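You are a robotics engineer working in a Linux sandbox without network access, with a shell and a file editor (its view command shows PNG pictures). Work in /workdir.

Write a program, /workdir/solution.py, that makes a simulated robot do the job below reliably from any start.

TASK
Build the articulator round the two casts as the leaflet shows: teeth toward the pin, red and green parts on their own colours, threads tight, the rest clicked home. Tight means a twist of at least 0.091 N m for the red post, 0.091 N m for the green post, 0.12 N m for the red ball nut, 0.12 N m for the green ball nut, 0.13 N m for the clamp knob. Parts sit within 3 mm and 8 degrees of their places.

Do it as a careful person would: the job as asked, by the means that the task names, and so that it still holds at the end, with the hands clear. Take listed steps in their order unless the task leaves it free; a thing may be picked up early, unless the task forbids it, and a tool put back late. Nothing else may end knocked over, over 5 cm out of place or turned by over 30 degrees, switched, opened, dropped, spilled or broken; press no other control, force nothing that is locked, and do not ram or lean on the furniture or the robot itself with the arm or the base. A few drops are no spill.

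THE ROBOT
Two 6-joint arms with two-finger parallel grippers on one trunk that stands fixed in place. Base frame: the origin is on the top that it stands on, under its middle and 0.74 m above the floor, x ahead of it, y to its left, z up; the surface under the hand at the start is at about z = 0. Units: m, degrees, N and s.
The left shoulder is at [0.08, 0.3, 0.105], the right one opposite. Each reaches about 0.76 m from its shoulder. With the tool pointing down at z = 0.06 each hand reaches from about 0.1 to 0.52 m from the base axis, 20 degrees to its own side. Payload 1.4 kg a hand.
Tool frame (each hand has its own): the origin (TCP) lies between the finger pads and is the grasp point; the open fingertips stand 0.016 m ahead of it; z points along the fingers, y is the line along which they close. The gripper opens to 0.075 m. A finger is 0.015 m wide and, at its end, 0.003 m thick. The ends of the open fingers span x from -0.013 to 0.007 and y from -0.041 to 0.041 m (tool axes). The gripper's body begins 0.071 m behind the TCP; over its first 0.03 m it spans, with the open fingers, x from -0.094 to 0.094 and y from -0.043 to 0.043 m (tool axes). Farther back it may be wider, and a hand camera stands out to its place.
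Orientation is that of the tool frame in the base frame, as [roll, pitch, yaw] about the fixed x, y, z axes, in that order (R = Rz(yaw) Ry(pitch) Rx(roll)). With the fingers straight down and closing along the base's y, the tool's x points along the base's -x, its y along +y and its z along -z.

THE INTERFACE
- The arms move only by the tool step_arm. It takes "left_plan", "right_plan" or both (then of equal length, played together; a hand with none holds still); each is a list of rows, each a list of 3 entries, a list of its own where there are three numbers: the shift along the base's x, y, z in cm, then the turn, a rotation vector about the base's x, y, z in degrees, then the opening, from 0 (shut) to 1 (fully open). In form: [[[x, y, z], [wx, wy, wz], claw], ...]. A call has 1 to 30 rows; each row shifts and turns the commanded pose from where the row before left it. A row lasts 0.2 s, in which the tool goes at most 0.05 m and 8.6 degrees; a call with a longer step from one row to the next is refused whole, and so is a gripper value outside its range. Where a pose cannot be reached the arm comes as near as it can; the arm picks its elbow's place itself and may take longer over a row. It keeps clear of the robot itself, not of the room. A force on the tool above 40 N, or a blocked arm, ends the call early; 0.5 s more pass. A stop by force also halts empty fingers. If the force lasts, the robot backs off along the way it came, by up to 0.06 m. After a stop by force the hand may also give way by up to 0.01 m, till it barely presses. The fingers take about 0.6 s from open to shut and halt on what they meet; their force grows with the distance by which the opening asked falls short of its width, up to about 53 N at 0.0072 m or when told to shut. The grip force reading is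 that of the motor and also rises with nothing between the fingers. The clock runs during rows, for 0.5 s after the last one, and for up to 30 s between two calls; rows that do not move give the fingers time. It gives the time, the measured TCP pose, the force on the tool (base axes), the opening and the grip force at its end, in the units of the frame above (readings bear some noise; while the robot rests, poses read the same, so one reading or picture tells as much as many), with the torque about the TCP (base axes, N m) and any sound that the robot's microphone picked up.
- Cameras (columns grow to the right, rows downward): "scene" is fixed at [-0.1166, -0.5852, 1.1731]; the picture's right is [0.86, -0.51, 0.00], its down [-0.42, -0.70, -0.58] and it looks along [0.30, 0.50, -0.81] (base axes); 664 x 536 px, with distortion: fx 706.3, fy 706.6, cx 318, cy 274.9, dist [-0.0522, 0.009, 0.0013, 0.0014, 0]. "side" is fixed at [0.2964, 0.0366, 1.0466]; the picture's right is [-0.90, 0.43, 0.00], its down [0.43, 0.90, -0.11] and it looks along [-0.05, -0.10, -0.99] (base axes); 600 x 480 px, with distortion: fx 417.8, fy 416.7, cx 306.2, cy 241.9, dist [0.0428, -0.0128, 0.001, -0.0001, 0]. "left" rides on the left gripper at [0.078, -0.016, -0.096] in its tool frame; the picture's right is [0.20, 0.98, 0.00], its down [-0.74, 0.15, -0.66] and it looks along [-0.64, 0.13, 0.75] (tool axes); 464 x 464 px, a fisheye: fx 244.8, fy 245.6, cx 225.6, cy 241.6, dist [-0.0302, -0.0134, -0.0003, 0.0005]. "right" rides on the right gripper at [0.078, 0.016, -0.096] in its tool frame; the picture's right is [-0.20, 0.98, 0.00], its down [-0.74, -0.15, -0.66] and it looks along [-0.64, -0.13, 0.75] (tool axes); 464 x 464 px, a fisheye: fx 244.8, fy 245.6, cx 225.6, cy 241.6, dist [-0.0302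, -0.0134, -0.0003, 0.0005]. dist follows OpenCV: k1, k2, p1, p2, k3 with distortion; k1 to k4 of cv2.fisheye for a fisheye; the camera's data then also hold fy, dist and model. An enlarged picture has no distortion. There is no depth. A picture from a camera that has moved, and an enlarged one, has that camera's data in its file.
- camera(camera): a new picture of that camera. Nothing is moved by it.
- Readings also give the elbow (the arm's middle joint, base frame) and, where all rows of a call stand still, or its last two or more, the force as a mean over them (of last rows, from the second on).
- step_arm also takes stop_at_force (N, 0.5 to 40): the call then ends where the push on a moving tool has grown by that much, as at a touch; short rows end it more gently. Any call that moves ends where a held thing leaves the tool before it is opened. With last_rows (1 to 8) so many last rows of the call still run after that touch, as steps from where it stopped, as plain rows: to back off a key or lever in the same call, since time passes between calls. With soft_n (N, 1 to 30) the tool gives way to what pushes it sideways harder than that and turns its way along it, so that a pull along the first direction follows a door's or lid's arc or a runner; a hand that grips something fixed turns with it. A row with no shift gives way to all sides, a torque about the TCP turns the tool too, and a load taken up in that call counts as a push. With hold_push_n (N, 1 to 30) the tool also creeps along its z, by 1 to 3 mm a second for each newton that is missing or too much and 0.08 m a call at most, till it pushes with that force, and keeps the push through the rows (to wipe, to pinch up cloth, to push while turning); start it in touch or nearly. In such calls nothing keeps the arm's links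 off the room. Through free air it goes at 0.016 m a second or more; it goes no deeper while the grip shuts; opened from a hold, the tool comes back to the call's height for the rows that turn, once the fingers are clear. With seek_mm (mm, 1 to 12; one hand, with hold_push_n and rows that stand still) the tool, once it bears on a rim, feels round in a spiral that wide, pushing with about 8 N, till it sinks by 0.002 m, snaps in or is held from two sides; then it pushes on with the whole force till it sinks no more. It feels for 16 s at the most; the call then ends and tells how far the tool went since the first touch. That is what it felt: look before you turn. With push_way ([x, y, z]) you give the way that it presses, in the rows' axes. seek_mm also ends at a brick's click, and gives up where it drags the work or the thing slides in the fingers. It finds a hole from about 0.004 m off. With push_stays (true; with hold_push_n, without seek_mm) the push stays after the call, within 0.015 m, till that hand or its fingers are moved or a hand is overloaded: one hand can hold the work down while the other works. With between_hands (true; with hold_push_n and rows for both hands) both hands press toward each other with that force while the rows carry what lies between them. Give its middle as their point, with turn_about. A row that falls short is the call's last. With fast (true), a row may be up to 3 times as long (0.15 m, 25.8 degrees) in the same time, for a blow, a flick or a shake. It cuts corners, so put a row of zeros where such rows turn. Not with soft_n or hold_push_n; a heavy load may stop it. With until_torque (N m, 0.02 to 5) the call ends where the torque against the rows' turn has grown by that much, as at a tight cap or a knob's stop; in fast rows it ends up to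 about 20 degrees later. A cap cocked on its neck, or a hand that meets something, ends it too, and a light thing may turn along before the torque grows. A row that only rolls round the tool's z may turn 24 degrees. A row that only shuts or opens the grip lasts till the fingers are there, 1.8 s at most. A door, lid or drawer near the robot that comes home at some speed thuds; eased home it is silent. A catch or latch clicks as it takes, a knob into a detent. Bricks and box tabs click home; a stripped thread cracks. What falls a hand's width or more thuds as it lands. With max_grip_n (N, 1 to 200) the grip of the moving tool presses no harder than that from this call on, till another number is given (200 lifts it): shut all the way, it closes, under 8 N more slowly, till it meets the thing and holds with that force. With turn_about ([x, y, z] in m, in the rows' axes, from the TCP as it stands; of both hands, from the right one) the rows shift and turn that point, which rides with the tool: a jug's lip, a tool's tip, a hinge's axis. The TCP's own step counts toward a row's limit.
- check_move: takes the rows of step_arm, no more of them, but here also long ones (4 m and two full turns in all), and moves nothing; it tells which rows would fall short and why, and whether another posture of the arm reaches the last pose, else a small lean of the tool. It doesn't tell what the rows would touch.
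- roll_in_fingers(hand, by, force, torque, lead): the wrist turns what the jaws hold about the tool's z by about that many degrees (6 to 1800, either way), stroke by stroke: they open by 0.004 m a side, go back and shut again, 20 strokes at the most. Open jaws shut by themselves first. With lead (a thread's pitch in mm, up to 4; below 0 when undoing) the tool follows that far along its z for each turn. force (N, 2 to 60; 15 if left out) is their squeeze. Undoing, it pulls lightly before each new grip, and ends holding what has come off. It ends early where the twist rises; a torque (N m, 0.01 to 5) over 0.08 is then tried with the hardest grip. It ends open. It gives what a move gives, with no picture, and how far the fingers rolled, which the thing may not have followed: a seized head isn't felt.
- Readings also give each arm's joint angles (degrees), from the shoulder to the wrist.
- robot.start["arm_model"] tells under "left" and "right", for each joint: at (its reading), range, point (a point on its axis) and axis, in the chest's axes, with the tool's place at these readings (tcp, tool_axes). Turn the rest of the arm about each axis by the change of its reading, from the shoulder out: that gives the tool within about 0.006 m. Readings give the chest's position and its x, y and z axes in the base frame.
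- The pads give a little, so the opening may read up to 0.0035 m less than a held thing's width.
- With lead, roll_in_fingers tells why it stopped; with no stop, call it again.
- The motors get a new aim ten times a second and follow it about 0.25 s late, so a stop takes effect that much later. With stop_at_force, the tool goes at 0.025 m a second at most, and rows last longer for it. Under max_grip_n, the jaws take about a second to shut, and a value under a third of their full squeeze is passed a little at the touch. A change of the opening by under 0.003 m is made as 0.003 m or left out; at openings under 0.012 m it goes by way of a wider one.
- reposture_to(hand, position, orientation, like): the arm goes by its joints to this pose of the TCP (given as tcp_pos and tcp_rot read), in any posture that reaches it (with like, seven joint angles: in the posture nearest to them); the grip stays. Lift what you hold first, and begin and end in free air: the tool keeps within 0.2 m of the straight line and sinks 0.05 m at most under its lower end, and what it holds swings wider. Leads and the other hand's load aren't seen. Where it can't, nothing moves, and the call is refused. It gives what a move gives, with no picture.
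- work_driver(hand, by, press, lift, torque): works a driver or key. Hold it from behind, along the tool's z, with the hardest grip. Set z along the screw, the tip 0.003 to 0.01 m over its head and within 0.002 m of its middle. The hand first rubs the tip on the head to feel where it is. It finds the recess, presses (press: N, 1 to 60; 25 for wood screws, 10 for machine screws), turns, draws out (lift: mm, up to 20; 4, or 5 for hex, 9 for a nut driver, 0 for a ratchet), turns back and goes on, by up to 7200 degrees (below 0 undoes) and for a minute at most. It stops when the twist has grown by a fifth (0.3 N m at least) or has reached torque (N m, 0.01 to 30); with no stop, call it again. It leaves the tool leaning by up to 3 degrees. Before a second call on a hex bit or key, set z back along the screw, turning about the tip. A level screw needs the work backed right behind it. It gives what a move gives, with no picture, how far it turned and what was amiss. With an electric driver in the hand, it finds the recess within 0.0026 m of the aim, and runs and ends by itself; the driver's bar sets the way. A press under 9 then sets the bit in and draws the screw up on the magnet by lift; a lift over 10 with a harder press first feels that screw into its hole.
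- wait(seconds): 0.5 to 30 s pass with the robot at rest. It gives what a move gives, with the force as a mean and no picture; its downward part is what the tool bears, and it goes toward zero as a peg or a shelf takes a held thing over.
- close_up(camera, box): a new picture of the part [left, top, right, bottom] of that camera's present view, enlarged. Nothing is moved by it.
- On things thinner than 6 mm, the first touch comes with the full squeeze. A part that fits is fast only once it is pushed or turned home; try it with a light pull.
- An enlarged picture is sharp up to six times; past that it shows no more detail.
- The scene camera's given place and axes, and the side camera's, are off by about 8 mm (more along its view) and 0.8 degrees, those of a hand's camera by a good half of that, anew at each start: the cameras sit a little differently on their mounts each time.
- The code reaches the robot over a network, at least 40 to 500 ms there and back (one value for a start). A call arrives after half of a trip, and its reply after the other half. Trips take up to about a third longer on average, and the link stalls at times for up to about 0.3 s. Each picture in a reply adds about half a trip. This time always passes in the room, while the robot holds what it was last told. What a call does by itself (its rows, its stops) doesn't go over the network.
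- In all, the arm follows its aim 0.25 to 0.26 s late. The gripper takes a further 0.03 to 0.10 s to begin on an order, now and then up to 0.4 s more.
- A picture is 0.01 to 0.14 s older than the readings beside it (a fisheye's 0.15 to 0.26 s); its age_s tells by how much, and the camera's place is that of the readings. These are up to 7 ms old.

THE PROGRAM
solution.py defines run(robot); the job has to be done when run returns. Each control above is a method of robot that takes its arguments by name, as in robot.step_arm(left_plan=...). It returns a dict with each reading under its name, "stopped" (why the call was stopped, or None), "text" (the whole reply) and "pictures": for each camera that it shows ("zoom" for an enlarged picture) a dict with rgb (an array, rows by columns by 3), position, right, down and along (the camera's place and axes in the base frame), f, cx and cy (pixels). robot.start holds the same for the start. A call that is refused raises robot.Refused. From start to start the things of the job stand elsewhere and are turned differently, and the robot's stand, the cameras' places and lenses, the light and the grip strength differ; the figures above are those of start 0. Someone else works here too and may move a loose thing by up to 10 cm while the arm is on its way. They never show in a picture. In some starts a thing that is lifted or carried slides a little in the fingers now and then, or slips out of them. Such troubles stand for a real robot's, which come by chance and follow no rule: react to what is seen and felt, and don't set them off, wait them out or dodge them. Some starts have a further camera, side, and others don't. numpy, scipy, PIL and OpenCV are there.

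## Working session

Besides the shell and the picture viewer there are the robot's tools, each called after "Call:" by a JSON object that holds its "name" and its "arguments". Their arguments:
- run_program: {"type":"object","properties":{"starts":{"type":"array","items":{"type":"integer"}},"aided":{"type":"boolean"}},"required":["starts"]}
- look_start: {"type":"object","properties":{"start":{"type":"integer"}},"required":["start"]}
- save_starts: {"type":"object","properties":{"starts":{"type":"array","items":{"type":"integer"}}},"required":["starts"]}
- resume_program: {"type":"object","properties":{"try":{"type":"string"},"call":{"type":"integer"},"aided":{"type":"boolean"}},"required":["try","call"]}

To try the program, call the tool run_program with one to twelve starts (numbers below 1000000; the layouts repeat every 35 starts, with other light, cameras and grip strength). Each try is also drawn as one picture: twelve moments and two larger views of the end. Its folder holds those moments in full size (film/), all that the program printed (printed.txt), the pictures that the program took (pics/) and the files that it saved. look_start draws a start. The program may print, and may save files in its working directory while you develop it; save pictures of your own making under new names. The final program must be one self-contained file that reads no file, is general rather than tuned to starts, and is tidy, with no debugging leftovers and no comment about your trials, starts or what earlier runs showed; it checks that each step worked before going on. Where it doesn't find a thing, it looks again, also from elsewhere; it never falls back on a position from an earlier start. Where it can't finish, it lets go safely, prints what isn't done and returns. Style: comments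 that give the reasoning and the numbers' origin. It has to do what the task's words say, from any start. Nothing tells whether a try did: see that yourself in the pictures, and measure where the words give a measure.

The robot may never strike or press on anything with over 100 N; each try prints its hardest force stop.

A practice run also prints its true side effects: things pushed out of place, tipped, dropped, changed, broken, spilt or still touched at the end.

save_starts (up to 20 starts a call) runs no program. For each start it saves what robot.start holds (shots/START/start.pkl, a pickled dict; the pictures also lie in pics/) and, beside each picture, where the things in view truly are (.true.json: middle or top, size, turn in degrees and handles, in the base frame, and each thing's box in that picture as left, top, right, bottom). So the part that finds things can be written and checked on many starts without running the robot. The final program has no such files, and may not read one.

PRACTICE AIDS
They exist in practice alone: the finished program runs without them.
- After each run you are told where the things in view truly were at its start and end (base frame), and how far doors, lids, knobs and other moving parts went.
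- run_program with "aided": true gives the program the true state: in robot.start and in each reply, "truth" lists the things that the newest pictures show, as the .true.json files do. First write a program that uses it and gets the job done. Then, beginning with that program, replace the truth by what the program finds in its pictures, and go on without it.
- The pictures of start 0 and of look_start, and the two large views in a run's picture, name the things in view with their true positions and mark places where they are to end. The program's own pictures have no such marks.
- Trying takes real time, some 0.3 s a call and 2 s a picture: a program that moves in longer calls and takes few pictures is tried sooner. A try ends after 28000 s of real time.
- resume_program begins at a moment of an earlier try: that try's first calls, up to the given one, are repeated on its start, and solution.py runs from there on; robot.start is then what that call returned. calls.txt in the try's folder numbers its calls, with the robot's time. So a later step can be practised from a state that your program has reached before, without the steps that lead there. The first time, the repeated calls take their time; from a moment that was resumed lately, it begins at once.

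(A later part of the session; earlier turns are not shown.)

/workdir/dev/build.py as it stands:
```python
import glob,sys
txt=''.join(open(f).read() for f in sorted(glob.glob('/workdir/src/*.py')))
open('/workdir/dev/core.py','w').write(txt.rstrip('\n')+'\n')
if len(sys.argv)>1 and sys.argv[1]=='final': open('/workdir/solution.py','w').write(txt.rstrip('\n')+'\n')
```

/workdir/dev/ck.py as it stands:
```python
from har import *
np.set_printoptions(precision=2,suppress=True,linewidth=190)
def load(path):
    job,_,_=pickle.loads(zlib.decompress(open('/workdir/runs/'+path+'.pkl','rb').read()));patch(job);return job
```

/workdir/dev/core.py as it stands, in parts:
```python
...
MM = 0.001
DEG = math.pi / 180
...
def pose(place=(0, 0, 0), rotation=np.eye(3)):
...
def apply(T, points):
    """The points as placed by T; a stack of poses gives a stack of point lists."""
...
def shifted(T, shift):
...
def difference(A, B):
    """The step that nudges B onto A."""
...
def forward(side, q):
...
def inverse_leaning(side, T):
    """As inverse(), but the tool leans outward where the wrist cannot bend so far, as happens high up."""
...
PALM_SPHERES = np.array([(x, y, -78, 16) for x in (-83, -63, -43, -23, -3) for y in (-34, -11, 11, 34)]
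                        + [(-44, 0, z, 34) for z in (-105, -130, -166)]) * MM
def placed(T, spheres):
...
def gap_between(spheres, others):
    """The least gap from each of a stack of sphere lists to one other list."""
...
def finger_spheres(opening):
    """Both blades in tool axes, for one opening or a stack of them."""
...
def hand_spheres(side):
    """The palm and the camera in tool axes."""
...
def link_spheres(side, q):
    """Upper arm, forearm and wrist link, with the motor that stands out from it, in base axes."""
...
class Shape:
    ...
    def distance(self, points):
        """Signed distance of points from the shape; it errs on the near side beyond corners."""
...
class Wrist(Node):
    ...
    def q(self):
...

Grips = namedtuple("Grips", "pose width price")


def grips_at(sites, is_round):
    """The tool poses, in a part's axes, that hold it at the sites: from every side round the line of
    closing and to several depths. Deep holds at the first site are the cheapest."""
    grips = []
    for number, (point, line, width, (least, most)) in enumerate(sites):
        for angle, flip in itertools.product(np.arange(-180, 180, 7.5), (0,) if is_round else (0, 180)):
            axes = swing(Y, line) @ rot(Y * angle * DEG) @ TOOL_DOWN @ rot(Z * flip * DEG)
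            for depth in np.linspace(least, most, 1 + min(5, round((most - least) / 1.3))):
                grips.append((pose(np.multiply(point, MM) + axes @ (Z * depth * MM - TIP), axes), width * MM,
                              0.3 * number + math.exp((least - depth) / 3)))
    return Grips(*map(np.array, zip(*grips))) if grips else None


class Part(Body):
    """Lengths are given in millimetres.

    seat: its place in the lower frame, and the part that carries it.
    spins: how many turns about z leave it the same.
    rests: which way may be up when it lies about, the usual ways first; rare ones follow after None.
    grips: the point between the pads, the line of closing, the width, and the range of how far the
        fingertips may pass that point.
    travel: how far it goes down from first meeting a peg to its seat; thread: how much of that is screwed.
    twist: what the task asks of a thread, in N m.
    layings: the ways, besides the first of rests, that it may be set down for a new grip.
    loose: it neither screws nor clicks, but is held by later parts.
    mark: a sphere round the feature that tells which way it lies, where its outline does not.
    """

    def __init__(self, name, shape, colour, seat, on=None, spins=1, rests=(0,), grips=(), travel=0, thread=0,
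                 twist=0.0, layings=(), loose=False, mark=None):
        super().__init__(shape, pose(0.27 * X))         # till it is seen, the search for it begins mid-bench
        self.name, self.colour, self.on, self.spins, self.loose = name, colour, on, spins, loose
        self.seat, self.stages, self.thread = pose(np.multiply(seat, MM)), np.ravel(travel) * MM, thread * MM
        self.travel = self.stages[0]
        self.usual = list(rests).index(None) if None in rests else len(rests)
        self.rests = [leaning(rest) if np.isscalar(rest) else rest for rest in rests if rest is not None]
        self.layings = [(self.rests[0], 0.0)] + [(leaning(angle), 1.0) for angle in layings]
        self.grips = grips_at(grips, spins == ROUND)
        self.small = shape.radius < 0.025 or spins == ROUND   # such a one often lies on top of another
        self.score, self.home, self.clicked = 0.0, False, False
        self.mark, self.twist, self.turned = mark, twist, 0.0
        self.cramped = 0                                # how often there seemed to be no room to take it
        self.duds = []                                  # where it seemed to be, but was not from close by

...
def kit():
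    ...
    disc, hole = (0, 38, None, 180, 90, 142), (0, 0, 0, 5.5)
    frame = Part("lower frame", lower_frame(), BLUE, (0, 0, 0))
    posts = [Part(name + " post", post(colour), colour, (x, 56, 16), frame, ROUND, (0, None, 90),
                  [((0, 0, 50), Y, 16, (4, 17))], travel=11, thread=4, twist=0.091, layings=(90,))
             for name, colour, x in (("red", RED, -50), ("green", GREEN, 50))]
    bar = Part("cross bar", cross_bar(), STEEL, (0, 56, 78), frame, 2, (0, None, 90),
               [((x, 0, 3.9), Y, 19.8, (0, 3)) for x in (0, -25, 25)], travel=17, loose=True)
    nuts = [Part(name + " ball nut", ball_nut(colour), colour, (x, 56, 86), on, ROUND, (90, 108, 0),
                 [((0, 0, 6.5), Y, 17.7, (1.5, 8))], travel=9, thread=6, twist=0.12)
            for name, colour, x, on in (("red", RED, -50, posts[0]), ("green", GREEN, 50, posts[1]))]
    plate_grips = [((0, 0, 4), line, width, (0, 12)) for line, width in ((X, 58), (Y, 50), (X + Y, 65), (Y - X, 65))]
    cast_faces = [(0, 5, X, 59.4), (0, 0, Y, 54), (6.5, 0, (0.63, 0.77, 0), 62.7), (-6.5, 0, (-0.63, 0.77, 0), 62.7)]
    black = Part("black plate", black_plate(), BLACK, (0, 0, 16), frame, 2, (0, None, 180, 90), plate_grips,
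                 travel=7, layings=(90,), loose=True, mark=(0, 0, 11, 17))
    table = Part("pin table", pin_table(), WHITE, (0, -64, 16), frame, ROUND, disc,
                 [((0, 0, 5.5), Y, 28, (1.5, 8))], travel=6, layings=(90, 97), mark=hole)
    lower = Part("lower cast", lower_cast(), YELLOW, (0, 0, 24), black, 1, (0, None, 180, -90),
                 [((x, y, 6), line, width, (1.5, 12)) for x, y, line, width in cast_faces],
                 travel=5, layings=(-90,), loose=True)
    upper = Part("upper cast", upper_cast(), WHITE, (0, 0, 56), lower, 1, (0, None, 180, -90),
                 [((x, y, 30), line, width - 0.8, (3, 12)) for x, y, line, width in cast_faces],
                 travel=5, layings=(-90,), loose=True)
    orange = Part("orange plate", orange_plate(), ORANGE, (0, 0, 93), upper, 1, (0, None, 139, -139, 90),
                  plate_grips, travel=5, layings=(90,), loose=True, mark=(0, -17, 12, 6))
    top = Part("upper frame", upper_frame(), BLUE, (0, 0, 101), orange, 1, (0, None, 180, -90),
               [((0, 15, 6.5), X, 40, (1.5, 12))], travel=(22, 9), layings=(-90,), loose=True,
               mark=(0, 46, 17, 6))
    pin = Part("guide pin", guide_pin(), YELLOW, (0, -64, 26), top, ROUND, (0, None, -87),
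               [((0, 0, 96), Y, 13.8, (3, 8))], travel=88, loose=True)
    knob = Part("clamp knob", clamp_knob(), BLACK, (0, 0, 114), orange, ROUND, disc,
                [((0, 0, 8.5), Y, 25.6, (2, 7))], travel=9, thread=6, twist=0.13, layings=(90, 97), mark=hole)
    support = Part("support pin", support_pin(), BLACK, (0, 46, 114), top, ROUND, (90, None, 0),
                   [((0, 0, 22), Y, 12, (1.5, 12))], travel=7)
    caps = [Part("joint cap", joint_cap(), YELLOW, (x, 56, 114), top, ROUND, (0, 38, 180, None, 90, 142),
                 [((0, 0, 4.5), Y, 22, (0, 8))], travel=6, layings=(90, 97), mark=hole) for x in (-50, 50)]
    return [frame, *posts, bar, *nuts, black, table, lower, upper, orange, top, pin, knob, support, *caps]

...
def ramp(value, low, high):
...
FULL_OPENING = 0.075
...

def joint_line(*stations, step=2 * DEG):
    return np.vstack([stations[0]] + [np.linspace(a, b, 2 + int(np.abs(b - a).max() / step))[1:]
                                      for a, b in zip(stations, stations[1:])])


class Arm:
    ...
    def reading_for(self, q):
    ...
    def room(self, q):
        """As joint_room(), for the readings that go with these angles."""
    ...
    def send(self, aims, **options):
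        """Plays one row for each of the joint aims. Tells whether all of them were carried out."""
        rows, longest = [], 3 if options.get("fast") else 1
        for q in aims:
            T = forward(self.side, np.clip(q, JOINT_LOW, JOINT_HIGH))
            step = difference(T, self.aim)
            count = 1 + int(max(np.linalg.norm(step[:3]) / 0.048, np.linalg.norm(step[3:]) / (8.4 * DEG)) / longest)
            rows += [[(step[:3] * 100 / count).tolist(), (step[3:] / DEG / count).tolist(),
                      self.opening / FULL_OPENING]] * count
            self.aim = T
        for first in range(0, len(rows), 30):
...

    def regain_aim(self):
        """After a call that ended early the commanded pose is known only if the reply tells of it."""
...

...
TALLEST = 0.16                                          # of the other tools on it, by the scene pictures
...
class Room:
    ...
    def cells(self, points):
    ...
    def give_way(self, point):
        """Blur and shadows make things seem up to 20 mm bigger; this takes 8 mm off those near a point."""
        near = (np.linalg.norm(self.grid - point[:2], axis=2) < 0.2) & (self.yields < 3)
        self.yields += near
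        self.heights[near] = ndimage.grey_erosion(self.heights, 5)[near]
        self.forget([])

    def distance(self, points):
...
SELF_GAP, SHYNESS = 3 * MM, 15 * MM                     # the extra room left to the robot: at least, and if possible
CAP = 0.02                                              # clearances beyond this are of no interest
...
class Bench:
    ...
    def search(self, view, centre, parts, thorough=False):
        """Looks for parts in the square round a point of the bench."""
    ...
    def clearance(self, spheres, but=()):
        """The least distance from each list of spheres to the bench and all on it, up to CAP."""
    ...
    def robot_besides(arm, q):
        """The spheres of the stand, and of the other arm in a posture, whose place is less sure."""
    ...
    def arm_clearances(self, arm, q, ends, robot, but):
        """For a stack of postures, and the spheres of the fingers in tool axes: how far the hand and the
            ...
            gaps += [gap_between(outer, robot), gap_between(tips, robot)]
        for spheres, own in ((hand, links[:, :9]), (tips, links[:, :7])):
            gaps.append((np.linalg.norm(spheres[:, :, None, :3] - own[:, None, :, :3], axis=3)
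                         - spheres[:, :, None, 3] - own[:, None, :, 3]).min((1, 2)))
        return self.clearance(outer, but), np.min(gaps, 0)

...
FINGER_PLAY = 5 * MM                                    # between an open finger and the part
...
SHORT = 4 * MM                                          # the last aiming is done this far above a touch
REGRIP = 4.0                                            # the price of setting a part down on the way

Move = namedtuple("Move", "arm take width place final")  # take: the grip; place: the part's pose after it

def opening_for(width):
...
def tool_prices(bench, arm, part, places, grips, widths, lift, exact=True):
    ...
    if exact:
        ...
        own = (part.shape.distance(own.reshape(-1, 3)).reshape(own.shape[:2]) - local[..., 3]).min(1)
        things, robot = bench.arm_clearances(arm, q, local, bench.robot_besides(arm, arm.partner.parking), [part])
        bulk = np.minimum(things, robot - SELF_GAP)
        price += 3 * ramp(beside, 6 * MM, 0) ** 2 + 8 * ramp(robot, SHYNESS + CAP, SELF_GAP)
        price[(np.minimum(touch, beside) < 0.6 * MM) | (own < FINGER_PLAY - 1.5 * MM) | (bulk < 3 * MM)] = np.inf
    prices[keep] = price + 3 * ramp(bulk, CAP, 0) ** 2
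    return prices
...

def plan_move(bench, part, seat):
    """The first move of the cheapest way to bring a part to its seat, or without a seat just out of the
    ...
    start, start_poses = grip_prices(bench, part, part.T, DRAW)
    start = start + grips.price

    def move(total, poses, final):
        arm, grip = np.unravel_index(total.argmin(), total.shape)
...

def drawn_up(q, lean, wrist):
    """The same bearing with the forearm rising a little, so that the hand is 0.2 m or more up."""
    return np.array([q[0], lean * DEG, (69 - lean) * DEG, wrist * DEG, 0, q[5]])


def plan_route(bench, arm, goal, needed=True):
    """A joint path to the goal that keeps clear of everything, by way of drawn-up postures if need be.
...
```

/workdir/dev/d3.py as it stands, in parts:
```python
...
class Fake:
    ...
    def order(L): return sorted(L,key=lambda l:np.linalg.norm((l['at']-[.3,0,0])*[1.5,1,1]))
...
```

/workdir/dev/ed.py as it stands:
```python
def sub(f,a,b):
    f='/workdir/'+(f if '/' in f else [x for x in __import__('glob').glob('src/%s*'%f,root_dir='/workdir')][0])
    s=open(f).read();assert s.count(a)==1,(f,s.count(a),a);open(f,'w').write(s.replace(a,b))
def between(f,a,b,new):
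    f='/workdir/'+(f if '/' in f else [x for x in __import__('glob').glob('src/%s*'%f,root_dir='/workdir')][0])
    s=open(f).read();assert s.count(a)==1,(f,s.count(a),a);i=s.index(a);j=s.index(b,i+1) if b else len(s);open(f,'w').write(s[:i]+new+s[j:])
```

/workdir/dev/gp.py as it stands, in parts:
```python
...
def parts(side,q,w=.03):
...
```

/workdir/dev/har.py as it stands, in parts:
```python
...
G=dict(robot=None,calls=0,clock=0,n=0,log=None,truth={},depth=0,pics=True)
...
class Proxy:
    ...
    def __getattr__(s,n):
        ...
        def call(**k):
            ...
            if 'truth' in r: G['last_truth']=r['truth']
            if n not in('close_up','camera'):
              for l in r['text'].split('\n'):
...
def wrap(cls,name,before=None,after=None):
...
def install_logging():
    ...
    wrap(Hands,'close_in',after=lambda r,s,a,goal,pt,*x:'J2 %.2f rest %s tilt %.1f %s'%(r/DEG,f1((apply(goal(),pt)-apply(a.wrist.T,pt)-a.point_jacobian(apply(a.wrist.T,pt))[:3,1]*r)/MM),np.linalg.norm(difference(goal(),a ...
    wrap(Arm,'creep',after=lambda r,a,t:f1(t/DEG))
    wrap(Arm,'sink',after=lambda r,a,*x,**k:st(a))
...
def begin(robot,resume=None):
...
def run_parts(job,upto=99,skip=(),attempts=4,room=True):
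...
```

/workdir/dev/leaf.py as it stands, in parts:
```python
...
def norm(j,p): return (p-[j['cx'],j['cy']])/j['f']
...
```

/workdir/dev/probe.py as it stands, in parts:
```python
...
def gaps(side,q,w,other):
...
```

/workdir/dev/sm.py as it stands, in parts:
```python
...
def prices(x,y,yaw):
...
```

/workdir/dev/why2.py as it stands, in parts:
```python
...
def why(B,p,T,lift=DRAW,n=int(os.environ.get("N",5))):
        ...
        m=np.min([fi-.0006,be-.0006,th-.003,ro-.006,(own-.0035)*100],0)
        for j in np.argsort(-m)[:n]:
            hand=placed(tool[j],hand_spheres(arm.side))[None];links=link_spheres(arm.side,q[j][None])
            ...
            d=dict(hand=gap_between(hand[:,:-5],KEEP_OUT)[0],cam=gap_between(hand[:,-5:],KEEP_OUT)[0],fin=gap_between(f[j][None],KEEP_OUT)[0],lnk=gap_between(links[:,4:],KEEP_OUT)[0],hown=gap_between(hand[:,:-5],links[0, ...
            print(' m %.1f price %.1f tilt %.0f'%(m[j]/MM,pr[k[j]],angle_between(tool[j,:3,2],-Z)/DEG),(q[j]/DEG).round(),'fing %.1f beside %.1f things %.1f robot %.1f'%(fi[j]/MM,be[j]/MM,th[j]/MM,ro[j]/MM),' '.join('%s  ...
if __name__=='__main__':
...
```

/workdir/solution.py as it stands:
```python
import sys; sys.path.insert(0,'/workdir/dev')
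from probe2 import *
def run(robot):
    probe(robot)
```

```bash
cd /workdir; python3 - <<'E'
import sys;sys.path.insert(0,'/workdir/dev')
from ed import *
sub('38','''    closing and to several depths. Deep holds at the first site are the cheapest."""
    grips = []
    for number, (point, line, width, (least, most)) in enumerate(sites):
''','''    closing and to several depths. Deep holds at the first site are the cheapest."""
    grips, usual = [], count_usual(sites)
    for number, (point, line, width, (least, most)) in enumerate(filter(None, sites)):
        price = 0.3 * number if number < usual else 4.0
''')
sub('38','''                              0.3 * number + math.exp((least - depth) / 3)))''','''                              price + math.exp((least - depth) / 3)))''')
sub('38','''Grips = namedtuple("Grips", "pose width price")
''','''def count_usual(ways):
    """In a list of ways, the rare ones follow after None."""
    return [way is None for way in [*ways, None]].index(True)


Grips = namedtuple("Grips", "pose width price")
''')
sub('38','''        self.usual = list(rests).index(None) if None in rests else len(rests)
''','''        self.usual = count_usual(rests)
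''')
sub('38','''    rests: which way may be up when it lies about, the usual ways first; rare ones follow after None.
    grips: the point between the pads, the line of closing, the width, and the range of how far the
        fingertips may pass that point.
''','''    rests: which way may be up when it lies about.
    grips: the point between the pads, the line of closing, the width, and the range of how far the
        fingertips may pass that point. The rare ones serve to get it out of a tight place.
''')
sub('38','''                 [((0, 0, 6.5), Y, 17.7, (1.5, 8))], travel=9, thread=6, twist=0.12)''','''                 [((0, 0, 6.5), Y, 17.7, (1.5, 8)), None, ((0, 0, 12.2), Z, 24.4, (4, 4))], travel=9, thread=6, twist=0.12)''')
sub('38','''    cast_faces = [''','''    plate_grips += [None] + [((x * way, y * way, 4), line, width, (1, 2.3))
                             for x, y, line, width in ((0, 13, X, 58), (16, 0, Y, 50)) for way in (-1, 1)]
    cast_faces = [''')
sub('38','''(-6.5, 0, (-0.63, 0.77, 0), 62.7)]
''','''(-6.5, 0, (-0.63, 0.77, 0), 62.7),
                  None, (0, 18, X, 59.4), (10, 0, Y, 54), (-10, 0, Y, 54)]

    def cast_grips(z, less, depths):
        return [face and ((*face[:2], z), face[2], face[3] - less, depths) for face in cast_faces]
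''')
sub('38','''                 [((x, y, 6), line, width, (1.5, 12)) for x, y, line, width in cast_faces],
                 travel=5, layings=(-90,), loose=True)''','''                 cast_grips(6, 0, (1.5, 12)), travel=5, layings=(-90,), loose=True)''')
sub('38','''                 [((x, y, 30), line, width - 0.8, (3, 12)) for x, y, line, width in cast_faces],
                 travel=5, layings=(-90,), loose=True)''','''                 cast_grips(30, 0.8, (3, 12)), travel=5, layings=(-90,), loose=True)''')
sub('38','''               [((0, 15, 6.5), X, 40, (1.5, 12))], travel=(22, 9), layings=(-90,), loose=True,
               mark=(0, 46, 17, 6))''','''               [((0, 15, 6.5), X, 40, (1.5, 12)), None, ((0, -18, 6.5), X, 40, (3, 4.3))],
               travel=(22, 9), layings=(-90,), loose=True, mark=(0, 46, 17, 6))''')
sub('38','''                   [((0, 0, 22), Y, 12, (1.5, 12))], travel=7)''','''                   [((0, 0, 22), Y, 12, (1.5, 12)), None, ((0, 0, 7), Y, 12, (3, 3)), ((0, 0, 33), Y, 13, (3, 3)),
                    ((0, 0, 20.1), Z, 40.2, (3, 3))], travel=7)''')
sub('66','''REGRIP = 4.0                                            # the price of setting a part down on the way
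''','''REGRIP = 4.0                                            # the price of setting a part down on the way
DARING = 100.0                                          # and of coming so near the robot that it may refuse
''')
sub('66','''        things, robot = bench.arm_clearances(arm, q, local, bench.robot_besides(arm, arm.partner.parking), [part])
        bulk = np.minimum(things, robot - SELF_GAP)
        price += 3 * ramp(beside, 6 * MM, 0) ** 2 + 8 * ramp(robot, SHYNESS + CAP, SELF_GAP)
        price[(np.minimum(touch, beside) < 0.6 * MM) | (own < FINGER_PLAY - 1.5 * MM) | (bulk < 3 * MM)] = np.inf
''','''        bulk, robot = bench.arm_clearances(arm, q, local, bench.robot_besides(arm, arm.partner.parking), [part])
        price += 3 * ramp(beside, 6 * MM, 0) ** 2 + 20 * ramp(robot, SHYNESS + CAP, -CAP) + DARING * (robot < 12 * MM)
        price[(np.minimum(touch, beside) < 0.6 * MM) | (own < FINGER_PLAY - 1.5 * MM) | (bulk < 3 * MM)
              | (robot < -10 * MM)] = np.inf
''')
sub('66','''def plan_move(bench, part, seat):''','''def vetted(bench, part, prices, places):
    """Where every grip is a daring one, the robot is asked which of the best it would allow."""
    if prices.min() < DARING:
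        return prices
    allowed = np.full(prices.shape, np.inf)
    for number, grip in np.transpose(np.unravel_index(np.argsort(prices, None)[:40], prices.shape)):
        if np.isinf(prices[number, grip]) or np.isfinite(allowed).sum() == 5:
            break
        tools = shifted(places[number, grip] @ part.grips.pose[grip], np.outer((0.05, 0.025, 0), Z))
        arm = bench.arms[number]
        if arm.would_pass(inverse_leaning(arm.side, tools), opening_for(part.grips.width[grip])):
            allowed[number, grip] = prices[number, grip]
    return allowed


def plan_move(bench, part, seat):''')
sub('66','''    start = start + grips.price

''','''    start = vetted(bench, part, start + grips.price, start_poses)

''')
sub('50','''    def regain_aim(self):''','''    def would_pass(self, postures, opening):
        """Whether the robot would let the arm come down through these postures."""
        way = [*joint_line(self.wrist.q, drawn_up(postures[0], -10, 60), postures[0], step=30 * DEG)[1:-1], *postures]
        aims = [self.aim] + [forward(self.side, self.reading_for(q)) for q in way]
        rows = [row_for(difference(after, before), opening) for before, after in zip(aims, aims[1:])]
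        try:
            short = re.search(r"short: row (\\d+, )*(\\d+)", self.robot.check_move(**{self.side + "_plan": rows})["text"])
        except self.robot.Refused:
            return False
        return not short or int(short[2]) <= len(rows) - len(postures)

    def regain_aim(self):''')
sub('50','''            rows += [[(step[:3] * 100 / count).tolist(), (step[3:] / DEG / count).tolist(),
                      self.opening / FULL_OPENING]] * count
''','''            rows += [row_for(step / count, self.opening)] * count
''')
sub('50','''def joint_line(''','''def row_for(step, opening):
    return [(step[:3] * 100).tolist(), (step[3:] / DEG).tolist(), float(opening / FULL_OPENING)]


def drawn_up(q, lean, wrist):
    """The same bearing with the forearm rising a little, so that the hand is 0.2 m or more up."""
    return np.array([q[0], lean * DEG, (69 - lean) * DEG, wrist * DEG, 0, q[5]])


def joint_line(''')
sub('66','''def drawn_up(q, lean, wrist):
    """The same bearing with the forearm rising a little, so that the hand is 0.2 m or more up."""
    return np.array([q[0], lean * DEG, (69 - lean) * DEG, wrist * DEG, 0, q[5]])


''','')
E
grep -n "def ramp" -A4 src/*; python3 dev/build.py; cd dev; cat >> ck.py <<'E'
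if G['robot'] is None and not os.getcwd().startswith('/workdir/runs'): Arm.would_pass=lambda *a:True
E
for c in "030_start0/ck_01 6" "031_start7/ck_01 6" "032_start26/ck_01 8" "030_start11/ck_01 14" "033_start32/ck_01 5" ; do N=2 python3 why2.py $c; done
cat > mp.py <<'E'
# height map round a point: mp.py ck x y
from ck import *
job=load(sys.argv[1]);R=job.bench.room;x,y=float(sys.argv[2])/1e3,float(sys.argv[3])/1e3
for k in range(int(os.environ.get('GW',0))): R.give_way(np.array([x,y,0]))
c=R.cells(np.array([x,y])).round().astype(int)
for i in range(c[0]+14,c[0]-16,-2): print('%4.0f'%(R.grid[i,0,0]/MM),' '.join('%3.0f'%(R.heights[i,j]/MM) for j in range(c[1]+24,c[1]-25,-2)))
print('foot',(R.foot[c[1]+24:c[1]-25:-2]/MM).round())
E
python3 mp.py 033_start30/ck_01 579 -28
```

```text
src/40_view.py:6:def ramp(value, low, high):
src/40_view.py-7-    return np.clip((value - low) / (high - low), 0, 1)
src/40_view.py-8-
src/40_view.py-9-
src/40_view.py-10-def sample(image, u, v):
== 030_start0/ck_01 black plate
left 202
 m -1.1 price 1.0 tilt 7 [-21. -20. 147.  59.   3. -22.] fing 2.8 beside 7.8 things 20.0 robot 4.9 hown 13 cown 5 fown 14
 m -1.1 price 1.0 tilt 7 [-21. -20. 147.  59.   3. -22.] fing 2.8 beside 7.8 things 20.0 robot 4.9 hown 13 cown 5 fown 14
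right 20
 m 0.5 price 3.3 tilt 22 [ 70.  51.  62.  58. -20. 115.] fing 1.1 beside 6.1 things 20.0 robot 14.3 fin 14
 m 0.5 price 3.3 tilt 22 [ 70.  51.  62.  58. -20. 115.] fing 1.1 beside 6.1 things 20.0 robot 14.3 fin 14
== 031_start7/ck_01 black plate
left 202
 m -0.3 price 1.5 tilt 31 [ 35.   2. 143.  63.  13. -25.] fing 0.8 beside 5.8 things 20.0 robot 5.7 fin 6 hown 18 fown 11
 m -0.3 price 1.5 tilt 31 [ 35.   2. 143.  63.  13. -25.] fing 0.8 beside 5.8 things 20.0 robot 5.7 fin 6 hown 18 fown 11
right 4
 m -20.9 price 2.8 tilt 37 [ 77.  56.  52.  39. -18. -25.] fing 0.9 beside 5.9 things 20.0 robot -14.9 hand 20 fin -3
 m -20.9 price 2.8 tilt 37 [ 77.  56.  52.  39. -18. -25.] fing 0.9 beside 5.9 things 20.0 robot -14.9 hand 20 fin -3
== 032_start26/ck_01 lower cast
left 135
 m -10.3 price 1.6 tilt 30 [-22.  -4. 148.  62. -16.  30.] fing 1.1 beside 6.1 things 20.0 robot -4.3 hand 17 fin -4 hown 1 cown -2 fown -5
 m -13.8 price 1.4 tilt 23 [-18. -13. 150.  62. -14.  35.] fing 1.7 beside 6.7 things 20.0 robot -7.8 hand 12 fin -6 hown -8 cown 5 fown -13
right 3
 m -39.4 price 5.3 tilt 45 [83. 62. 44. 28. -2. -2.] fing 1.1 beside 6.1 things 6.6 robot -33.4 hand -23 cam -18 fin -31
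 m -41.7 price 5.0 tilt 45 [83. 55. 58. 22. -2. -2.] fing 1.0 beside 6.0 things 6.5 robot -35.7 hand -18 cam -9 fin -33
== 030_start11/ck_01 support pin
left 3
 m -25.7 price 4.4 tilt 44 [-79.  57.  54.  27.  15.  16.] fing 1.6 beside 6.6 things 9.4 robot -19.7 hand 6 fin 7
 m -28.3 price 4.7 tilt 44 [-79.  61.  46.  31.  15.  16.] fing 1.1 beside 6.1 things 8.8 robot -22.3 hand 2 fin 5
right 260
 m -6.6 price 1.2 tilt 16 [-65. -16. 148.  61.  -9.  35.] fing 2.4 beside 7.4 things 20.0 robot -0.6 hand 10 fin 0 hown -1 fown 10
 m -7.2 price 1.3 tilt 23 [-69.  -7. 146.  62. -12.  30.] fing 1.8 beside 6.8 things 20.0 robot -1.2 hand 6 fin -1 hown 9 fown 17
== 033_start32/ck_01 green ball nut
left 0
right 302
 m -0.5 price 0.1 tilt 8 [ -6.  19. 106.  54.  -7. -75.] fing 0.1 beside 2.5 things 7.3 robot 121.7 
 m -0.5 price 0.1 tilt 8 [ -6.  19. 106.  54.  -7. -75.] fing 0.1 beside 2.5 things 7.3 robot 121.7 
 634 216 216 216 216 216 200 192 184  48  48  32  32  16   0   0   0   0   0   0   0   0   0   0   0   0
 626 200 200 200 200 200 184 176 168  32  32  16  16   0   0   0   0   0   0   0   0   0   0   0   0   0
 618 184 184 184 184 184 168 160 152  16  16   0   0   0   0   0   0   0   0   0   0   0   0   0   0   0
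 610 168 168 168 168 168 152 144 136   0   0   0   0   0   0   0   0   0   0   0   0   0   0   0   0   0
 602 152 152 152 152 152 136 128 120   0   0   0   0   0   0   0   0   0   0   0   0   0   0   0   0   0
 594 136 136 136 136 136 120 112 104   0   0   0   0   0   0   0   0   0   0   0   0   0   0   0   0   0
 586 120 120 120 120 120 104  96  88  24   0   0   0   0   0   0   0   0   0   0   0   0   0   0   0   0
 578 104 104 104 104 104  88  80  72  16   0   0   0   0   0   0   0   0   0   0   0   0   0   0   0   0
 570  88  88  88  88  88  72  64  56   8   0   0   0   0   0   0   0   0   0   0   0   0   0   0   0   0
 562  72  72  72  72  72  56  48  40   8   0   0   0   0   0   0   0   0   0   0   0   0   0   0   0   0
 554  56  56  56  56  56  40  32  24  16   8   0   0   0   0   0   0   0   0   0   0   0   0   0   0   0
 546  40  40  40  40  40  24  16   8   0   0   0   0   0   0   0   0   0   0   0   0   0   0   0   0   0
 538  24  24  24  24  24   8   0   0   0   0   0   0   0   0   0   0   0   0   0   0   0   0   0   0   0
 530   8   8   8   8   8   0   0   0   0   0   0   0   0   0   0   0   0   0   0   0   0   0   0   0   0
 522   0   0   0   0   0   0   0   0   0   0   0   0   0   0   0   0   0   0   0   0   0   0   0   0   0
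foot [522. 522. 522. 522. 522. 530. 534. 538. 606. 606. 614. 614. 622. 634. 650. 670. 682. 690. 698. 702. 702. 702. 702. 702. 702.]
```

```bash
cd /workdir/dev; python3 - <<'E'
import re
s=open('why2.py').read()
s=s.replace("for j in np.argsort(-m)[:n]:","site=np.cumsum(np.r_[0,np.abs(np.diff(g.pose[:,:3,1]@(1,2,3)*np.sign(g.pose[:,:3,1]@(1,2,3))+g.width+(g.price>3.99)))>1e-6]);order=np.argsort(-m);first=np.unique((g.price[gr[k]]>3.99)[order]*100+site[gr[k]][order],return_index=True)[1]\n        for j in order[np.sort(first)][:n]:")
s=s.replace("print(' m %.1f","print('S' if g.price[gr[k[j]]]>3.99 else ' ',(apply(g.pose[gr[k[j]]],TIP)/MM).round(),' m %.1f")
open('why2.py','w').write(s)
E
for c in "031_start7/ck_01 6" "032_start26/ck_01 8" ; do N=8 python3 why2.py $c; done; GW=3 python3 mp.py 033_start30/ck_01 579 -28;GW=3 N=8 python3 why2.py 033_start30/ck_01 7
```

```text
== 031_start7/ck_01 black plate
left 202
  [0. 0. 4.]  m -0.3 price 1.5 tilt 31 [ 35.   2. 143.  63.  13. -25.] fing 0.8 beside 5.8 things 20.0 robot 5.7 fin 6 hown 18 fown 11
S [16.  0.  3.]  m -7.0 price 1.0 tilt 7 [-38. -21. 148.  59.  -4.  35.] fing 1.9 beside 6.9 things 20.0 robot -1.0 fin 9 hown 4 cown -1 fown 4
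  [0. 0. 4.]  m -8.8 price 1.5 tilt 31 [  8.   9. 135.  66.   5.  -9.] fing 1.0 beside 5.9 things 20.0 robot -2.8 cown -3
  [0. 0. 4.]  m -9.3 price 1.2 tilt 15 [-39. -16. 148.  61.  -8.  33.] fing 2.2 beside 7.2 things 20.0 robot -3.3 fin 6 hown 1 cown -3 fown -1
S [ 0. 13.  3.]  m -15.5 price 1.0 tilt 16 [  6.  -5. 140.  61.   3. -11.] fing 1.3 beside 6.3 things 20.0 robot -9.5 cown -10
  [0. 0. 4.]  m -37.9 price 1.2 tilt 15 [ -6. -49. 156.  60.   6.  21.] fing 2.5 beside 7.5 things 20.0 robot -31.9 hand 8 cam -27 fin 8 hown -14 cown -30 fown 3
right 4
  [0. 0. 4.]  m -20.9 price 2.8 tilt 37 [ 77.  56.  52.  39. -18. -25.] fing 0.9 beside 5.9 things 20.0 robot -14.9 hand 20 fin -3
  [0. 0. 4.]  m -33.9 price 2.8 tilt 37 [84. 53. 56. 35. 12. 17.] fing 1.0 beside 6.0 things 20.0 robot -27.9 hand -5 cam -9 fin -25
== 032_start26/ck_01 lower cast
left 135
  [-7. -0.  5.]  m -10.3 price 1.6 tilt 30 [-22.  -4. 148.  62. -16.  30.] fing 1.1 beside 6.1 things 20.0 robot -4.3 hand 17 fin -4 hown 1 cown -2 fown -5
S [-10.   0.   5.]  m -18.1 price 1.1 tilt 7 [ 55. -23. 149.  60.   4. -31.] fing -6.0 beside -6.0 things 4.0 robot -12.1 hand 19 fin -12 hown -1 cown 20 fown -0
  [0. 0. 5.]  m -18.9 price 1.1 tilt 7 [ 53. -25. 150.  61.   4. -33.] fing -2.0 beside -2.0 things 5.6 robot -12.9 hand 15 fin -13 hown -9 fown -8
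S [ 0. 17.  5.]  m -19.5 price 1.3 tilt 30 [  7.  10. 133.  66.  -6.  10.] fing 1.1 beside 6.1 things 20.0 robot -13.5 cown -13
  [6. 0. 5.]  m -21.4 price 1.2 tilt 8 [ 28. -42. 154.  60.  -3. -18.] fing 3.2 beside 8.2 things 20.0 robot -15.4 hand 11 cam -2 fin -9 hown -12 cown -15 fown 2
  [-0.  5.  5.]  m -28.0 price 1.2 tilt 15 [ 27. -50. 156.  60.   7.  30.] fing 2.7 beside 7.7 things 20.0 robot -22.0 hand 2 cam -17 fin 3 hown -20 cown -22 fown -6
right 3
S [-11.   0.   5.]  m -39.4 price 5.3 tilt 45 [83. 62. 44. 28. -2. -2.] fing 1.1 beside 6.1 things 6.6 robot -33.4 hand -23 cam -18 fin -31
  [-1.  0.  5.]  m -41.9 price 5.2 tilt 45 [83. 58. 52. 25. -2. -2.] fing 1.1 beside 6.1 things 6.6 robot -35.9 hand -20 cam -14 fin -31
 634 168 168 152 144 136   0   0   0   0   0   0   0   0   0   0   0   0   0   0   0   0   0   0   0   0
 626 152 152 136 128 120   0   0   0   0   0   0   0   0   0   0   0   0   0   0   0   0   0   0   0   0
 618 136 136 120 112 104   0   0   0   0   0   0   0   0   0   0   0   0   0   0   0   0   0   0   0   0
 610 120 120 104  96  88   0   0   0   0   0   0   0   0   0   0   0   0   0   0   0   0   0   0   0   0
 602 104 104  88  80  72   0   0   0   0   0   0   0   0   0   0   0   0   0   0   0   0   0   0   0   0
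 594  88  88  72  64  56   0   0   0   0   0   0   0   0   0   0   0   0   0   0   0   0   0   0   0   0
 586  72  72  56  48  40   0   0   0   0   0   0   0   0   0   0   0   0   0   0   0   0   0   0   0   0
 578  56  56  40  32  24   0   0   0   0   0   0   0   0   0   0   0   0   0   0   0   0   0   0   0   0
 570  40  40  24  16   8   0   0   0   0   0   0   0   0   0   0   0   0   0   0   0   0   0   0   0   0
 562  24  24   8   0   0   0   0   0   0   0   0   0   0   0   0   0   0   0   0   0   0   0   0   0   0
 554   8   8   0   0   0   0   0   0   0   0   0   0   0   0   0   0   0   0   0   0   0   0   0   0   0
 546   0   0   0   0   0   0   0   0   0   0   0   0   0   0   0   0   0   0   0   0   0   0   0   0   0
 538   0   0   0   0   0   0   0   0   0   0   0   0   0   0   0   0   0   0   0   0   0   0   0   0   0
 530   0   0   0   0   0   0   0   0   0   0   0   0   0   0   0   0   0   0   0   0   0   0   0   0   0
 522   0   0   0   0   0   0   0   0   0   0   0   0   0   0   0   0   0   0   0   0   0   0   0   0   0
foot [522. 522. 522. 522. 522. 530. 534. 538. 606. 606. 614. 614. 622. 634. 650. 670. 682. 690. 698. 702. 702. 702. 702. 702. 702.]
== 033_start30/ck_01 pin table
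left 0
right 3
  [1. 0. 4.]  m -4.2 price 2.4 tilt 31 [28. 58. 46. 46.  1.  2.] fing 0.9 beside 5.9 things -1.2 robot 118.3 
```

```bash
cd /workdir/dev; python3 - <<'E'
from ck import *
job=load('033_start30/ck_01');B=job.bench;p=B.parts[7];arm=B.arms[1]
for k in range(3): B.room.give_way(p.T[:3,3])
q=np.array([28,58,46,46,1,2])*DEG
S=np.vstack([placed(forward('right',q),hand_spheres('right')),link_spheres('right',q)[4:]])
g=B.clearance(S[:,None],[p]);r=B.room.distance(S[:,:3])-S[:,3]
for k in np.argsort(g)[:5]: print(k,(S[k]/MM).round(),g[k]/MM,r[k]/MM)
for o in B.things: print(o.name,(apply(o.T,o.shape.middle)/MM).round(),end='; ')
print()
from pb import groups
D=pickle.load(open('/workdir/runs/035_start0/probe2.pkl','rb'))
oq={a.side:a.partner.parking for a in B.arms}
rows=[]
for path,play,ro,side,w,q,bad in D:
    if play<.004: continue
    T=forward(side,q);hs=placed(T,hand_spheres(side));f=placed(T,finger_spheres(w));L=link_spheres(side,q)
    gb=lambda a,b:gap_between(a[None],b)[0]/MM
    rows.append((0 in bad,gb(hs[:23],KEEP_OUT),gb(hs[23:],KEEP_OUT),gb(f,KEEP_OUT),gb(hs[:23],L[:9]),gb(hs[23:],L[:9]),gb(f,L[:7]),gb(L[7:],KEEP_OUT)))
R=np.array(rows);print('hand cam fin hown cown fown links')
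ok=R[R[:,0]==0,1:];print('accepted min',ok.min(0),'\n',np.percentile(ok,15,axis=0))
bad=R[R[:,0]==1,1:];m=(bad-ok.min(0)).min(1);print(len(ok),len(bad));print(bad[np.argsort(-m)[:14]].round())
E
```

```text
28 [ 209. -221.  198.   47.] -1.16259765625 -1.16259765625
23 [451. -70.  62.  23.] 10.001527767356508 39.185719262571695
29 [ 242. -203.  222.   47.] 17.51416015625 17.51416015625
0 [616. -46. 123.  16.] 20.0 66.763671875
4 [600. -54. 113.  16.] 20.0 72.31787109375
rack [383.  22.  20.]; lower frame [311. 221.  14.]; upper frame [403. 445.  10.]; cross bar [456. 281.   3.]; lower cast [149. 441.  16.]; upper cast [104.  89.  21.]; orange plate [188. 136.  15.]; black plate [235. 429.   6.]; guide pin [406. -62.  61.]; red post [408. 106.  49.]; green post [407.  64.  49.]; support pin [ 651. -230.    7.]; red ball nut [295.  74.   9.]; green ball nut [471.  25.   8.]; pin table [579. -28.   4.]; clamp knob [184.  -5.   7.]; joint cap [149. 195.   6.]; joint cap [497.  92.   5.]; 
hand cam fin hown cown fown links
accepted min [  3.67  16.56  -1.26  -0.18 -11.66   4.03  71.27] 
 [ 24.92  27.91   5.54   8.37  -1.36  10.46 101.88]
46 98
[[ 27.  38.   9.  12.   4.   7. 117.]
 [ 34.  36.   6.  14.  -9.   7. 125.]
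 [ 31.  61.   9.  12.  30.   6. 116.]
 [ 30.  29.   8.  15. -10.  13. 111.]
 [ 27.  26.   8.   6.  -5.   5. 113.]
 [ 42.  42.   6.  23. -11.  16. 123.]
 [ 28.  59.  18.   5.  46.   5. 111.]
 [ 20.  47.  13.   1.  18.   6. 112.]
 [ 23.  62.  -1. 189. 233. 299.  96.]
 [ 25.  55.  16.   2.  45.   2. 106.]
 [  1.  29.   4. 194. 241. 321.  76.]
 [ 76.  36.  43.  59. -15.  58. 164.]
 [  0.  28.   3. 194. 241. 321.  75.]
 [ 35.  13.  23.  13. -12.  18. 119.]]
```

```bash
cd /workdir; python3 - <<'E'
import sys;sys.path.insert(0,'/workdir/dev')
from ed import *
sub('64','''        for spheres, own in ((hand, links[:, :9]), (tips, links[:, :7])):
            gaps.append((np.linalg.norm(spheres[:, :, None, :3] - own[:, None, :, :3], axis=3)
                         - spheres[:, :, None, 3] - own[:, None, :, 3]).min((1, 2)))
''','''        # By check_move, the camera may come 10 mm nearer to its own upper arm than the spheres say.
        palm, camera = np.split(hand, [len(PALM_SPHERES)], 1)
        for spheres, own in ((palm, links[:, :9]), (camera - (0, 0, 0, 0.01), links[:, :9]), (tips, links[:, :7])):
            gaps.append((np.linalg.norm(spheres[:, :, None, :3] - own[:, None, :, :3], axis=3)
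                         - spheres[:, :, None, 3] - own[:, None, :, 3]).min((1, 2)))
''')
sub('66','''(robot < -10 * MM)''','''(robot < -6 * MM)''')
E
python3 dev/build.py; cd dev; for c in "030_start0/ck_01 6" "031_start7/ck_01 6" "032_start26/ck_01 8" "030_start11/ck_01 14" "033_start32/ck_01 7" ; do N=2 python3 why2.py $c; done; python3 crop.py 30 209 -221 30 330 -200; python3 mp.py 033_start30/ck_01 209 -221
```

```text
== 030_start0/ck_01 black plate
left 202
  [0. 0. 4.]  m 2.2 price 1.0 tilt 7 [-21. -20. 147.  59.   3. -22.] fing 2.8 beside 7.8 things 20.0 robot 12.5 hown 13 cown 5 fown 14
S [-16.   0.   3.]  m -5.2 price 1.1 tilt 15 [  7. -17. 149.  60.  10. -38.] fing 1.1 beside 6.1 things 20.0 robot 0.8 fin 11 hown 1 fown -1
right 20
S [ 0. 13.  3.]  m 0.5 price 3.3 tilt 22 [ 70.  51.  62.  58. -20. 115.] fing 1.1 beside 6.1 things 20.0 robot 14.3 fin 14
  [0. 0. 4.]  m -2.4 price 3.9 tilt 29 [ 69.  50.  68.  50. -27. 116.] fing 1.1 beside 6.1 things 11.8 robot 3.6 fin 4
== 031_start7/ck_01 black plate
left 202
  [0. 0. 4.]  m 0.4 price 1.5 tilt 31 [  8.   9. 135.  66.   5.  -9.] fing 1.0 beside 5.9 things 20.0 robot 7.2 cown -3
  [0. 0. 4.]  m -0.3 price 1.5 tilt 31 [ 35.   2. 143.  63.  13. -25.] fing 0.8 beside 5.8 things 20.0 robot 5.7 fin 6 hown 18 fown 11
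right 4
  [0. 0. 4.]  m -20.9 price 2.8 tilt 37 [ 77.  56.  52.  39. -18. -25.] fing 0.9 beside 5.9 things 20.0 robot -14.9 hand 20 fin -3
  [0. 0. 4.]  m -33.9 price 2.8 tilt 37 [84. 53. 56. 35. 12. 17.] fing 1.0 beside 6.0 things 20.0 robot -27.9 hand -5 cam -9 fin -25
== 032_start26/ck_01 lower cast
left 135
S [ 0. 17.  5.]  m -9.5 price 1.3 tilt 30 [  7.  10. 133.  66.  -6.  10.] fing 1.1 beside 6.1 things 20.0 robot -3.5 cown -13
  [-7. -0.  5.]  m -10.3 price 1.6 tilt 30 [-22.  -4. 148.  62. -16.  30.] fing 1.1 beside 6.1 things 20.0 robot -4.3 hand 17 fin -4 hown 1 cown -2 fown -5
right 3
S [-11.   0.   5.]  m -39.4 price 5.3 tilt 45 [83. 62. 44. 28. -2. -2.] fing 1.1 beside 6.1 things 6.6 robot -33.4 hand -23 cam -18 fin -31
  [-1.  0.  5.]  m -41.9 price 5.2 tilt 45 [83. 58. 52. 25. -2. -2.] fing 1.1 beside 6.1 things 6.6 robot -35.9 hand -20 cam -14 fin -31
== 030_start11/ck_01 support pin
left 3
S [-2.  0. 31.]  m -25.7 price 4.4 tilt 44 [-79.  57.  54.  27.  15.  16.] fing 1.6 beside 6.6 things 9.4 robot -19.7 hand 6 fin 7
  [-3.  0. 19.]  m -28.3 price 4.7 tilt 44 [-79.  61.  46.  31.  15.  16.] fing 1.1 beside 6.1 things 8.8 robot -22.3 hand 2 fin 5
right 260
S [-3.  0.  8.]  m -6.6 price 1.2 tilt 16 [-65. -16. 148.  61.  -9.  35.] fing 2.4 beside 7.4 things 20.0 robot -0.6 hand 10 fin 0 hown -1 fown 10
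S [ 2.  0. 31.]  m -7.7 price 2.2 tilt 37 [ 46.   2. 148.  62.  19. -27.] fing -7.1 beside -4.1 things 2.5 robot -0.3 hand 9 fin 13 hown -0 cown -6 fown 10
== 033_start32/ck_01 pin table
left 41
  [-1.  0.  4.]  m -9.2 price 2.2 tilt 30 [ -71.   63.   44.   65.   29. -105.] fing 1.8 beside 6.8 things 13.5 robot -3.2 fin -1
right 351
  [-1.  0.  4.]  m -2.6 price 1.7 tilt 30 [  5.   2. 142.  65.  -8.  15.] fing 0.1 beside 5.1 things 7.5 robot 3.4 fin 3 cown -3
 266  56  64  64  80  80 120 136 144 144 152 152 160 160 160 160 160 160 160 160 160 160 160 160 160 160
 258  56  64  72  88  88 120 128 160 160 160   0   0 160 160 160 160 160 160 160 160 160 160 160 160 160
 250  56  72  80  88 128 104 136 144 160 160   0   0 160 160 160 160 160 160 160 160 160 160 160 160 160
 242  56  72  88  88 112 112 160 160 160 160   0   0   0 160 160 160 160 160 160 160 160 160 160 160 160
 234  56  72  88  96 104 128 152 160   0   0   0   0   0   0 160 160 160 160 160 160 160 160 160  48   0
 226   0   0  72 104 104 112   0   0   0   0   0   0   0   0 160 160 160 160 160 160 160  80  56  32   0
 218   0   0   0   0   0   0   0   0   0   0   0   0   0   0   0   0 160 160 160 160  40  24   0   0   0
 210   0   0   0   0   0   0   0   0   0   0   0   0   0   0   0   0   0   0   0   0   0   0   0   0   0
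 202   0   0   0   0   0   0   0   0   0   0   0   0   0   0   0   0   0   0   0   0   0   0   0   0   0
 194   0   0   0   0   0   0   0   0   0   0   0   0   0   0   0   0   0   0   0   0   0   0   0   0   0
 186   0   0   0   0   0   0   0   0   0   0   0   0   0   0   0   0   0   0   0   0   0   0   0   0   0
 178   0   0   0   0   0   0   0   0   0   0   0   0   0   0   0   0   0   0   0   0   0   0   0   0   0
 170   0   0   0   0   0   0   0   0   0   0   0   0   0   0   0   0   0   0   0   0   0   0   0   0   0
 162   0   0   0   0   0   0   0   0   0   0   0   0   0   0   0   0   0   0   0   0   0   0   0   0   0
 154   0   0   0   0   0   0   0   0   0   0   0   0   0   0   0   0   0   0   0   0   0   0   0   0   0
foot [702. 702. 702. 702. 702. 702. 702. 686. 678. 610. 578. 550. 542. 534. 530. 530. 530. 600. 600. 600. 600. 600. 600. 600. 600.]
```

View /workdir/tmp/m.png

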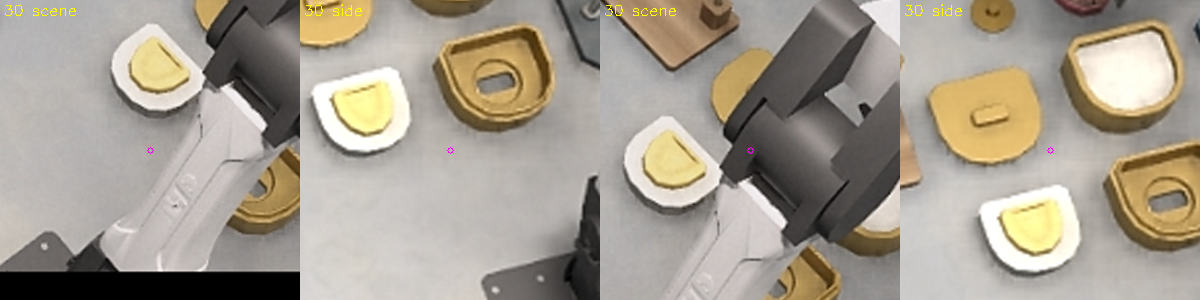

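```bash
cd /workdir; python3 - <<'E'
import sys;sys.path.insert(0,'/workdir/dev')
from ed import *
between('38','    cast_faces = [','    black = Part(','''    cast_faces = [(0, 5, X, 59.4), (0, 0, Y, 54), (6.5, 0, (0.63, 0.77, 0), 62.7), (-6.5, 0, (-0.63, 0.77, 0), 62.7)]

    def cast_grips(z, less, depths):
        return [((x, y, z), line, width - less, depths) for x, y, line, width in cast_faces] + [None] + [
            ((x, y, z + 3.5), line, width - less, (1.5, 2.8)) for x, y, line, width in [(0, 17, X, 59.4), *cast_faces]]
''')
sub('62','''        """Blur and shadows make things seem up to 20 mm bigger; this takes 8 mm off those near a point."""
''','''        """Blur and shadows make things seem up to 20 mm bigger, and a cluster of low ones seems tall.
        This takes 8 mm off those near a point, and off the tall ones."""
''')
sub('62','''        self.heights[near] = ndimage.grey_erosion(self.heights, 5)[near]
''','''        self.heights[near] = ndimage.grey_erosion(self.heights, 5)[near]
        self.heights[(self.heights > 0.85 * TALLEST) & (self.grid[..., 0] < self.foot)] -= self.LEVEL
''')
E
sed -n '/cast_faces = /,/lower = /p' src/38*; python3 dev/build.py; cd dev; N=4 python3 why2.py 032_start26/ck_01 8; GW=1 N=2 python3 why2.py 033_start30/ck_01 7; python3 p2.py 033_start32/ck_01 032_start26/ck_01 & python3 p2.py 030_start11/ck_01 031_start7/ck_01; wait
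```

```text
    cast_faces = [(0, 5, X, 59.4), (0, 0, Y, 54), (6.5, 0, (0.63, 0.77, 0), 62.7), (-6.5, 0, (-0.63, 0.77, 0), 62.7)]

    def cast_grips(z, less, depths):
        return [((x, y, z), line, width - less, depths) for x, y, line, width in cast_faces] + [None] + [
            ((x, y, z + 3.5), line, width - less, (1.5, 2.8)) for x, y, line, width in [(0, 17, X, 59.4), *cast_faces]]
    black = Part("black plate", black_plate(), BLACK, (0, 0, 16), frame, 2, (0, None, 180, 90), plate_grips,
                 travel=7, layings=(90,), loose=True, mark=(0, 0, 11, 17))
    table = Part("pin table", pin_table(), WHITE, (0, -64, 16), frame, ROUND, disc,
                 [((0, 0, 5.5), Y, 28, (1.5, 8))], travel=6, layings=(90, 97), mark=hole)
    lower = Part("lower cast", lower_cast(), YELLOW, (0, 0, 24), black, 1, (0, None, 180, -90),
== 032_start26/ck_01 lower cast
left 234
S [ 0. 16.  8.]  m -1.7 price 1.8 tilt 37 [  7.  18. 129.  70.  -7.   8.] fing 2.9 beside 7.9 things 15.4 robot 4.3 cown -6
  [-7. -0.  5.]  m -10.3 price 1.6 tilt 30 [-22.  -4. 148.  62. -16.  30.] fing 1.1 beside 6.1 things 20.0 robot -4.3 hand 17 fin -4 hown 1 cown -2 fown -5
S [-7. -1.  8.]  m -10.5 price 2.1 tilt 38 [-24.   5. 145.  64. -18.  25.] fing 2.3 beside 7.3 things 14.6 robot -4.5 fin -5 hown 8 cown -8 fown 1
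  [6. 0. 2.]  m -13.0 price 1.2 tilt 0 [ 31. -31. 152.  59.  -0. -15.] fing 1.7 beside 6.7 things 9.6 robot -7.0 cam 2 fin -7 hown -0 cown -17 fown 10
right 3
  [-1.  0.  5.]  m -41.9 price 5.2 tilt 45 [83. 58. 52. 25. -2. -2.] fing 1.1 beside 6.1 things 6.6 robot -35.9 hand -20 cam -14 fin -31
S [-2.  0.  8.]  m -42.9 price 4.7 tilt 45 [83. 59. 51. 25. -2. -2.] fing 3.6 beside 8.6 things 9.2 robot -36.9 hand -20 cam -14 fin -32
== 033_start30/ck_01 pin table
left 0
right 3
  [1. 0. 4.]  m 0.2 price 2.4 tilt 30 [ 27.  59.  44.  48.  -7. -12.] fing 0.8 beside 4.6 things 3.8 robot 118.1 
030_start11/ck_01 47s support pin tight-3,R* t23>23,shy-17,shy-15,L t45>45,p15
033_start32/ck_01 49s EARLY cross bar <cross bar>R* t7>7 | pin table tight3,R t23>23,shy-12,shy-16 | support pin gw,R* t30>30,R t45>45,p7
031_start7/ck_01 46s black plate tight5,L t23>22,shy-21,shy-19 | lower cast L* t15>15,shy-11,L t8>7
032_start26/ck_01 45s lower cast tight-4,L* t30>30,shy-32,shy-28,L t8>7 | guide pin R t30>30,!VIEW
```

```bash
cd /workdir; cat > dev/sol_har.py <<'E'
import sys; sys.path.insert(0,'/workdir/dev')
from har import *
def run(robot):
    run_parts(begin(robot), 99, attempts=6, room=True)
E
cp dev/sol_har.py solution.py; python3 - <<'E'
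s=open('/workdir/dev/har.py').read()
if 'would_pass' not in s:
    s=s.replace("    wrap(Arm,'creep'","    wrap(Arm,'would_pass',after=lambda r,a,q,w:'%s %s %s'%(r,a.side,(q[-1]/DEG).round().astype(int)))\n    wrap(Arm,'creep'")
    s=s.replace("if n not in('close_up','camera'):","if n not in('close_up','camera','check_move'):")
open('/workdir/dev/har.py','w').write(s)
E
df -h /workdir | tail -1; free -m | head -2
```

```text
/dev/vda        252G   11G   71G  14% /
               total        used        free      shared  buff/cache   available
Mem:            3984         372        3395          13         481        3611
```

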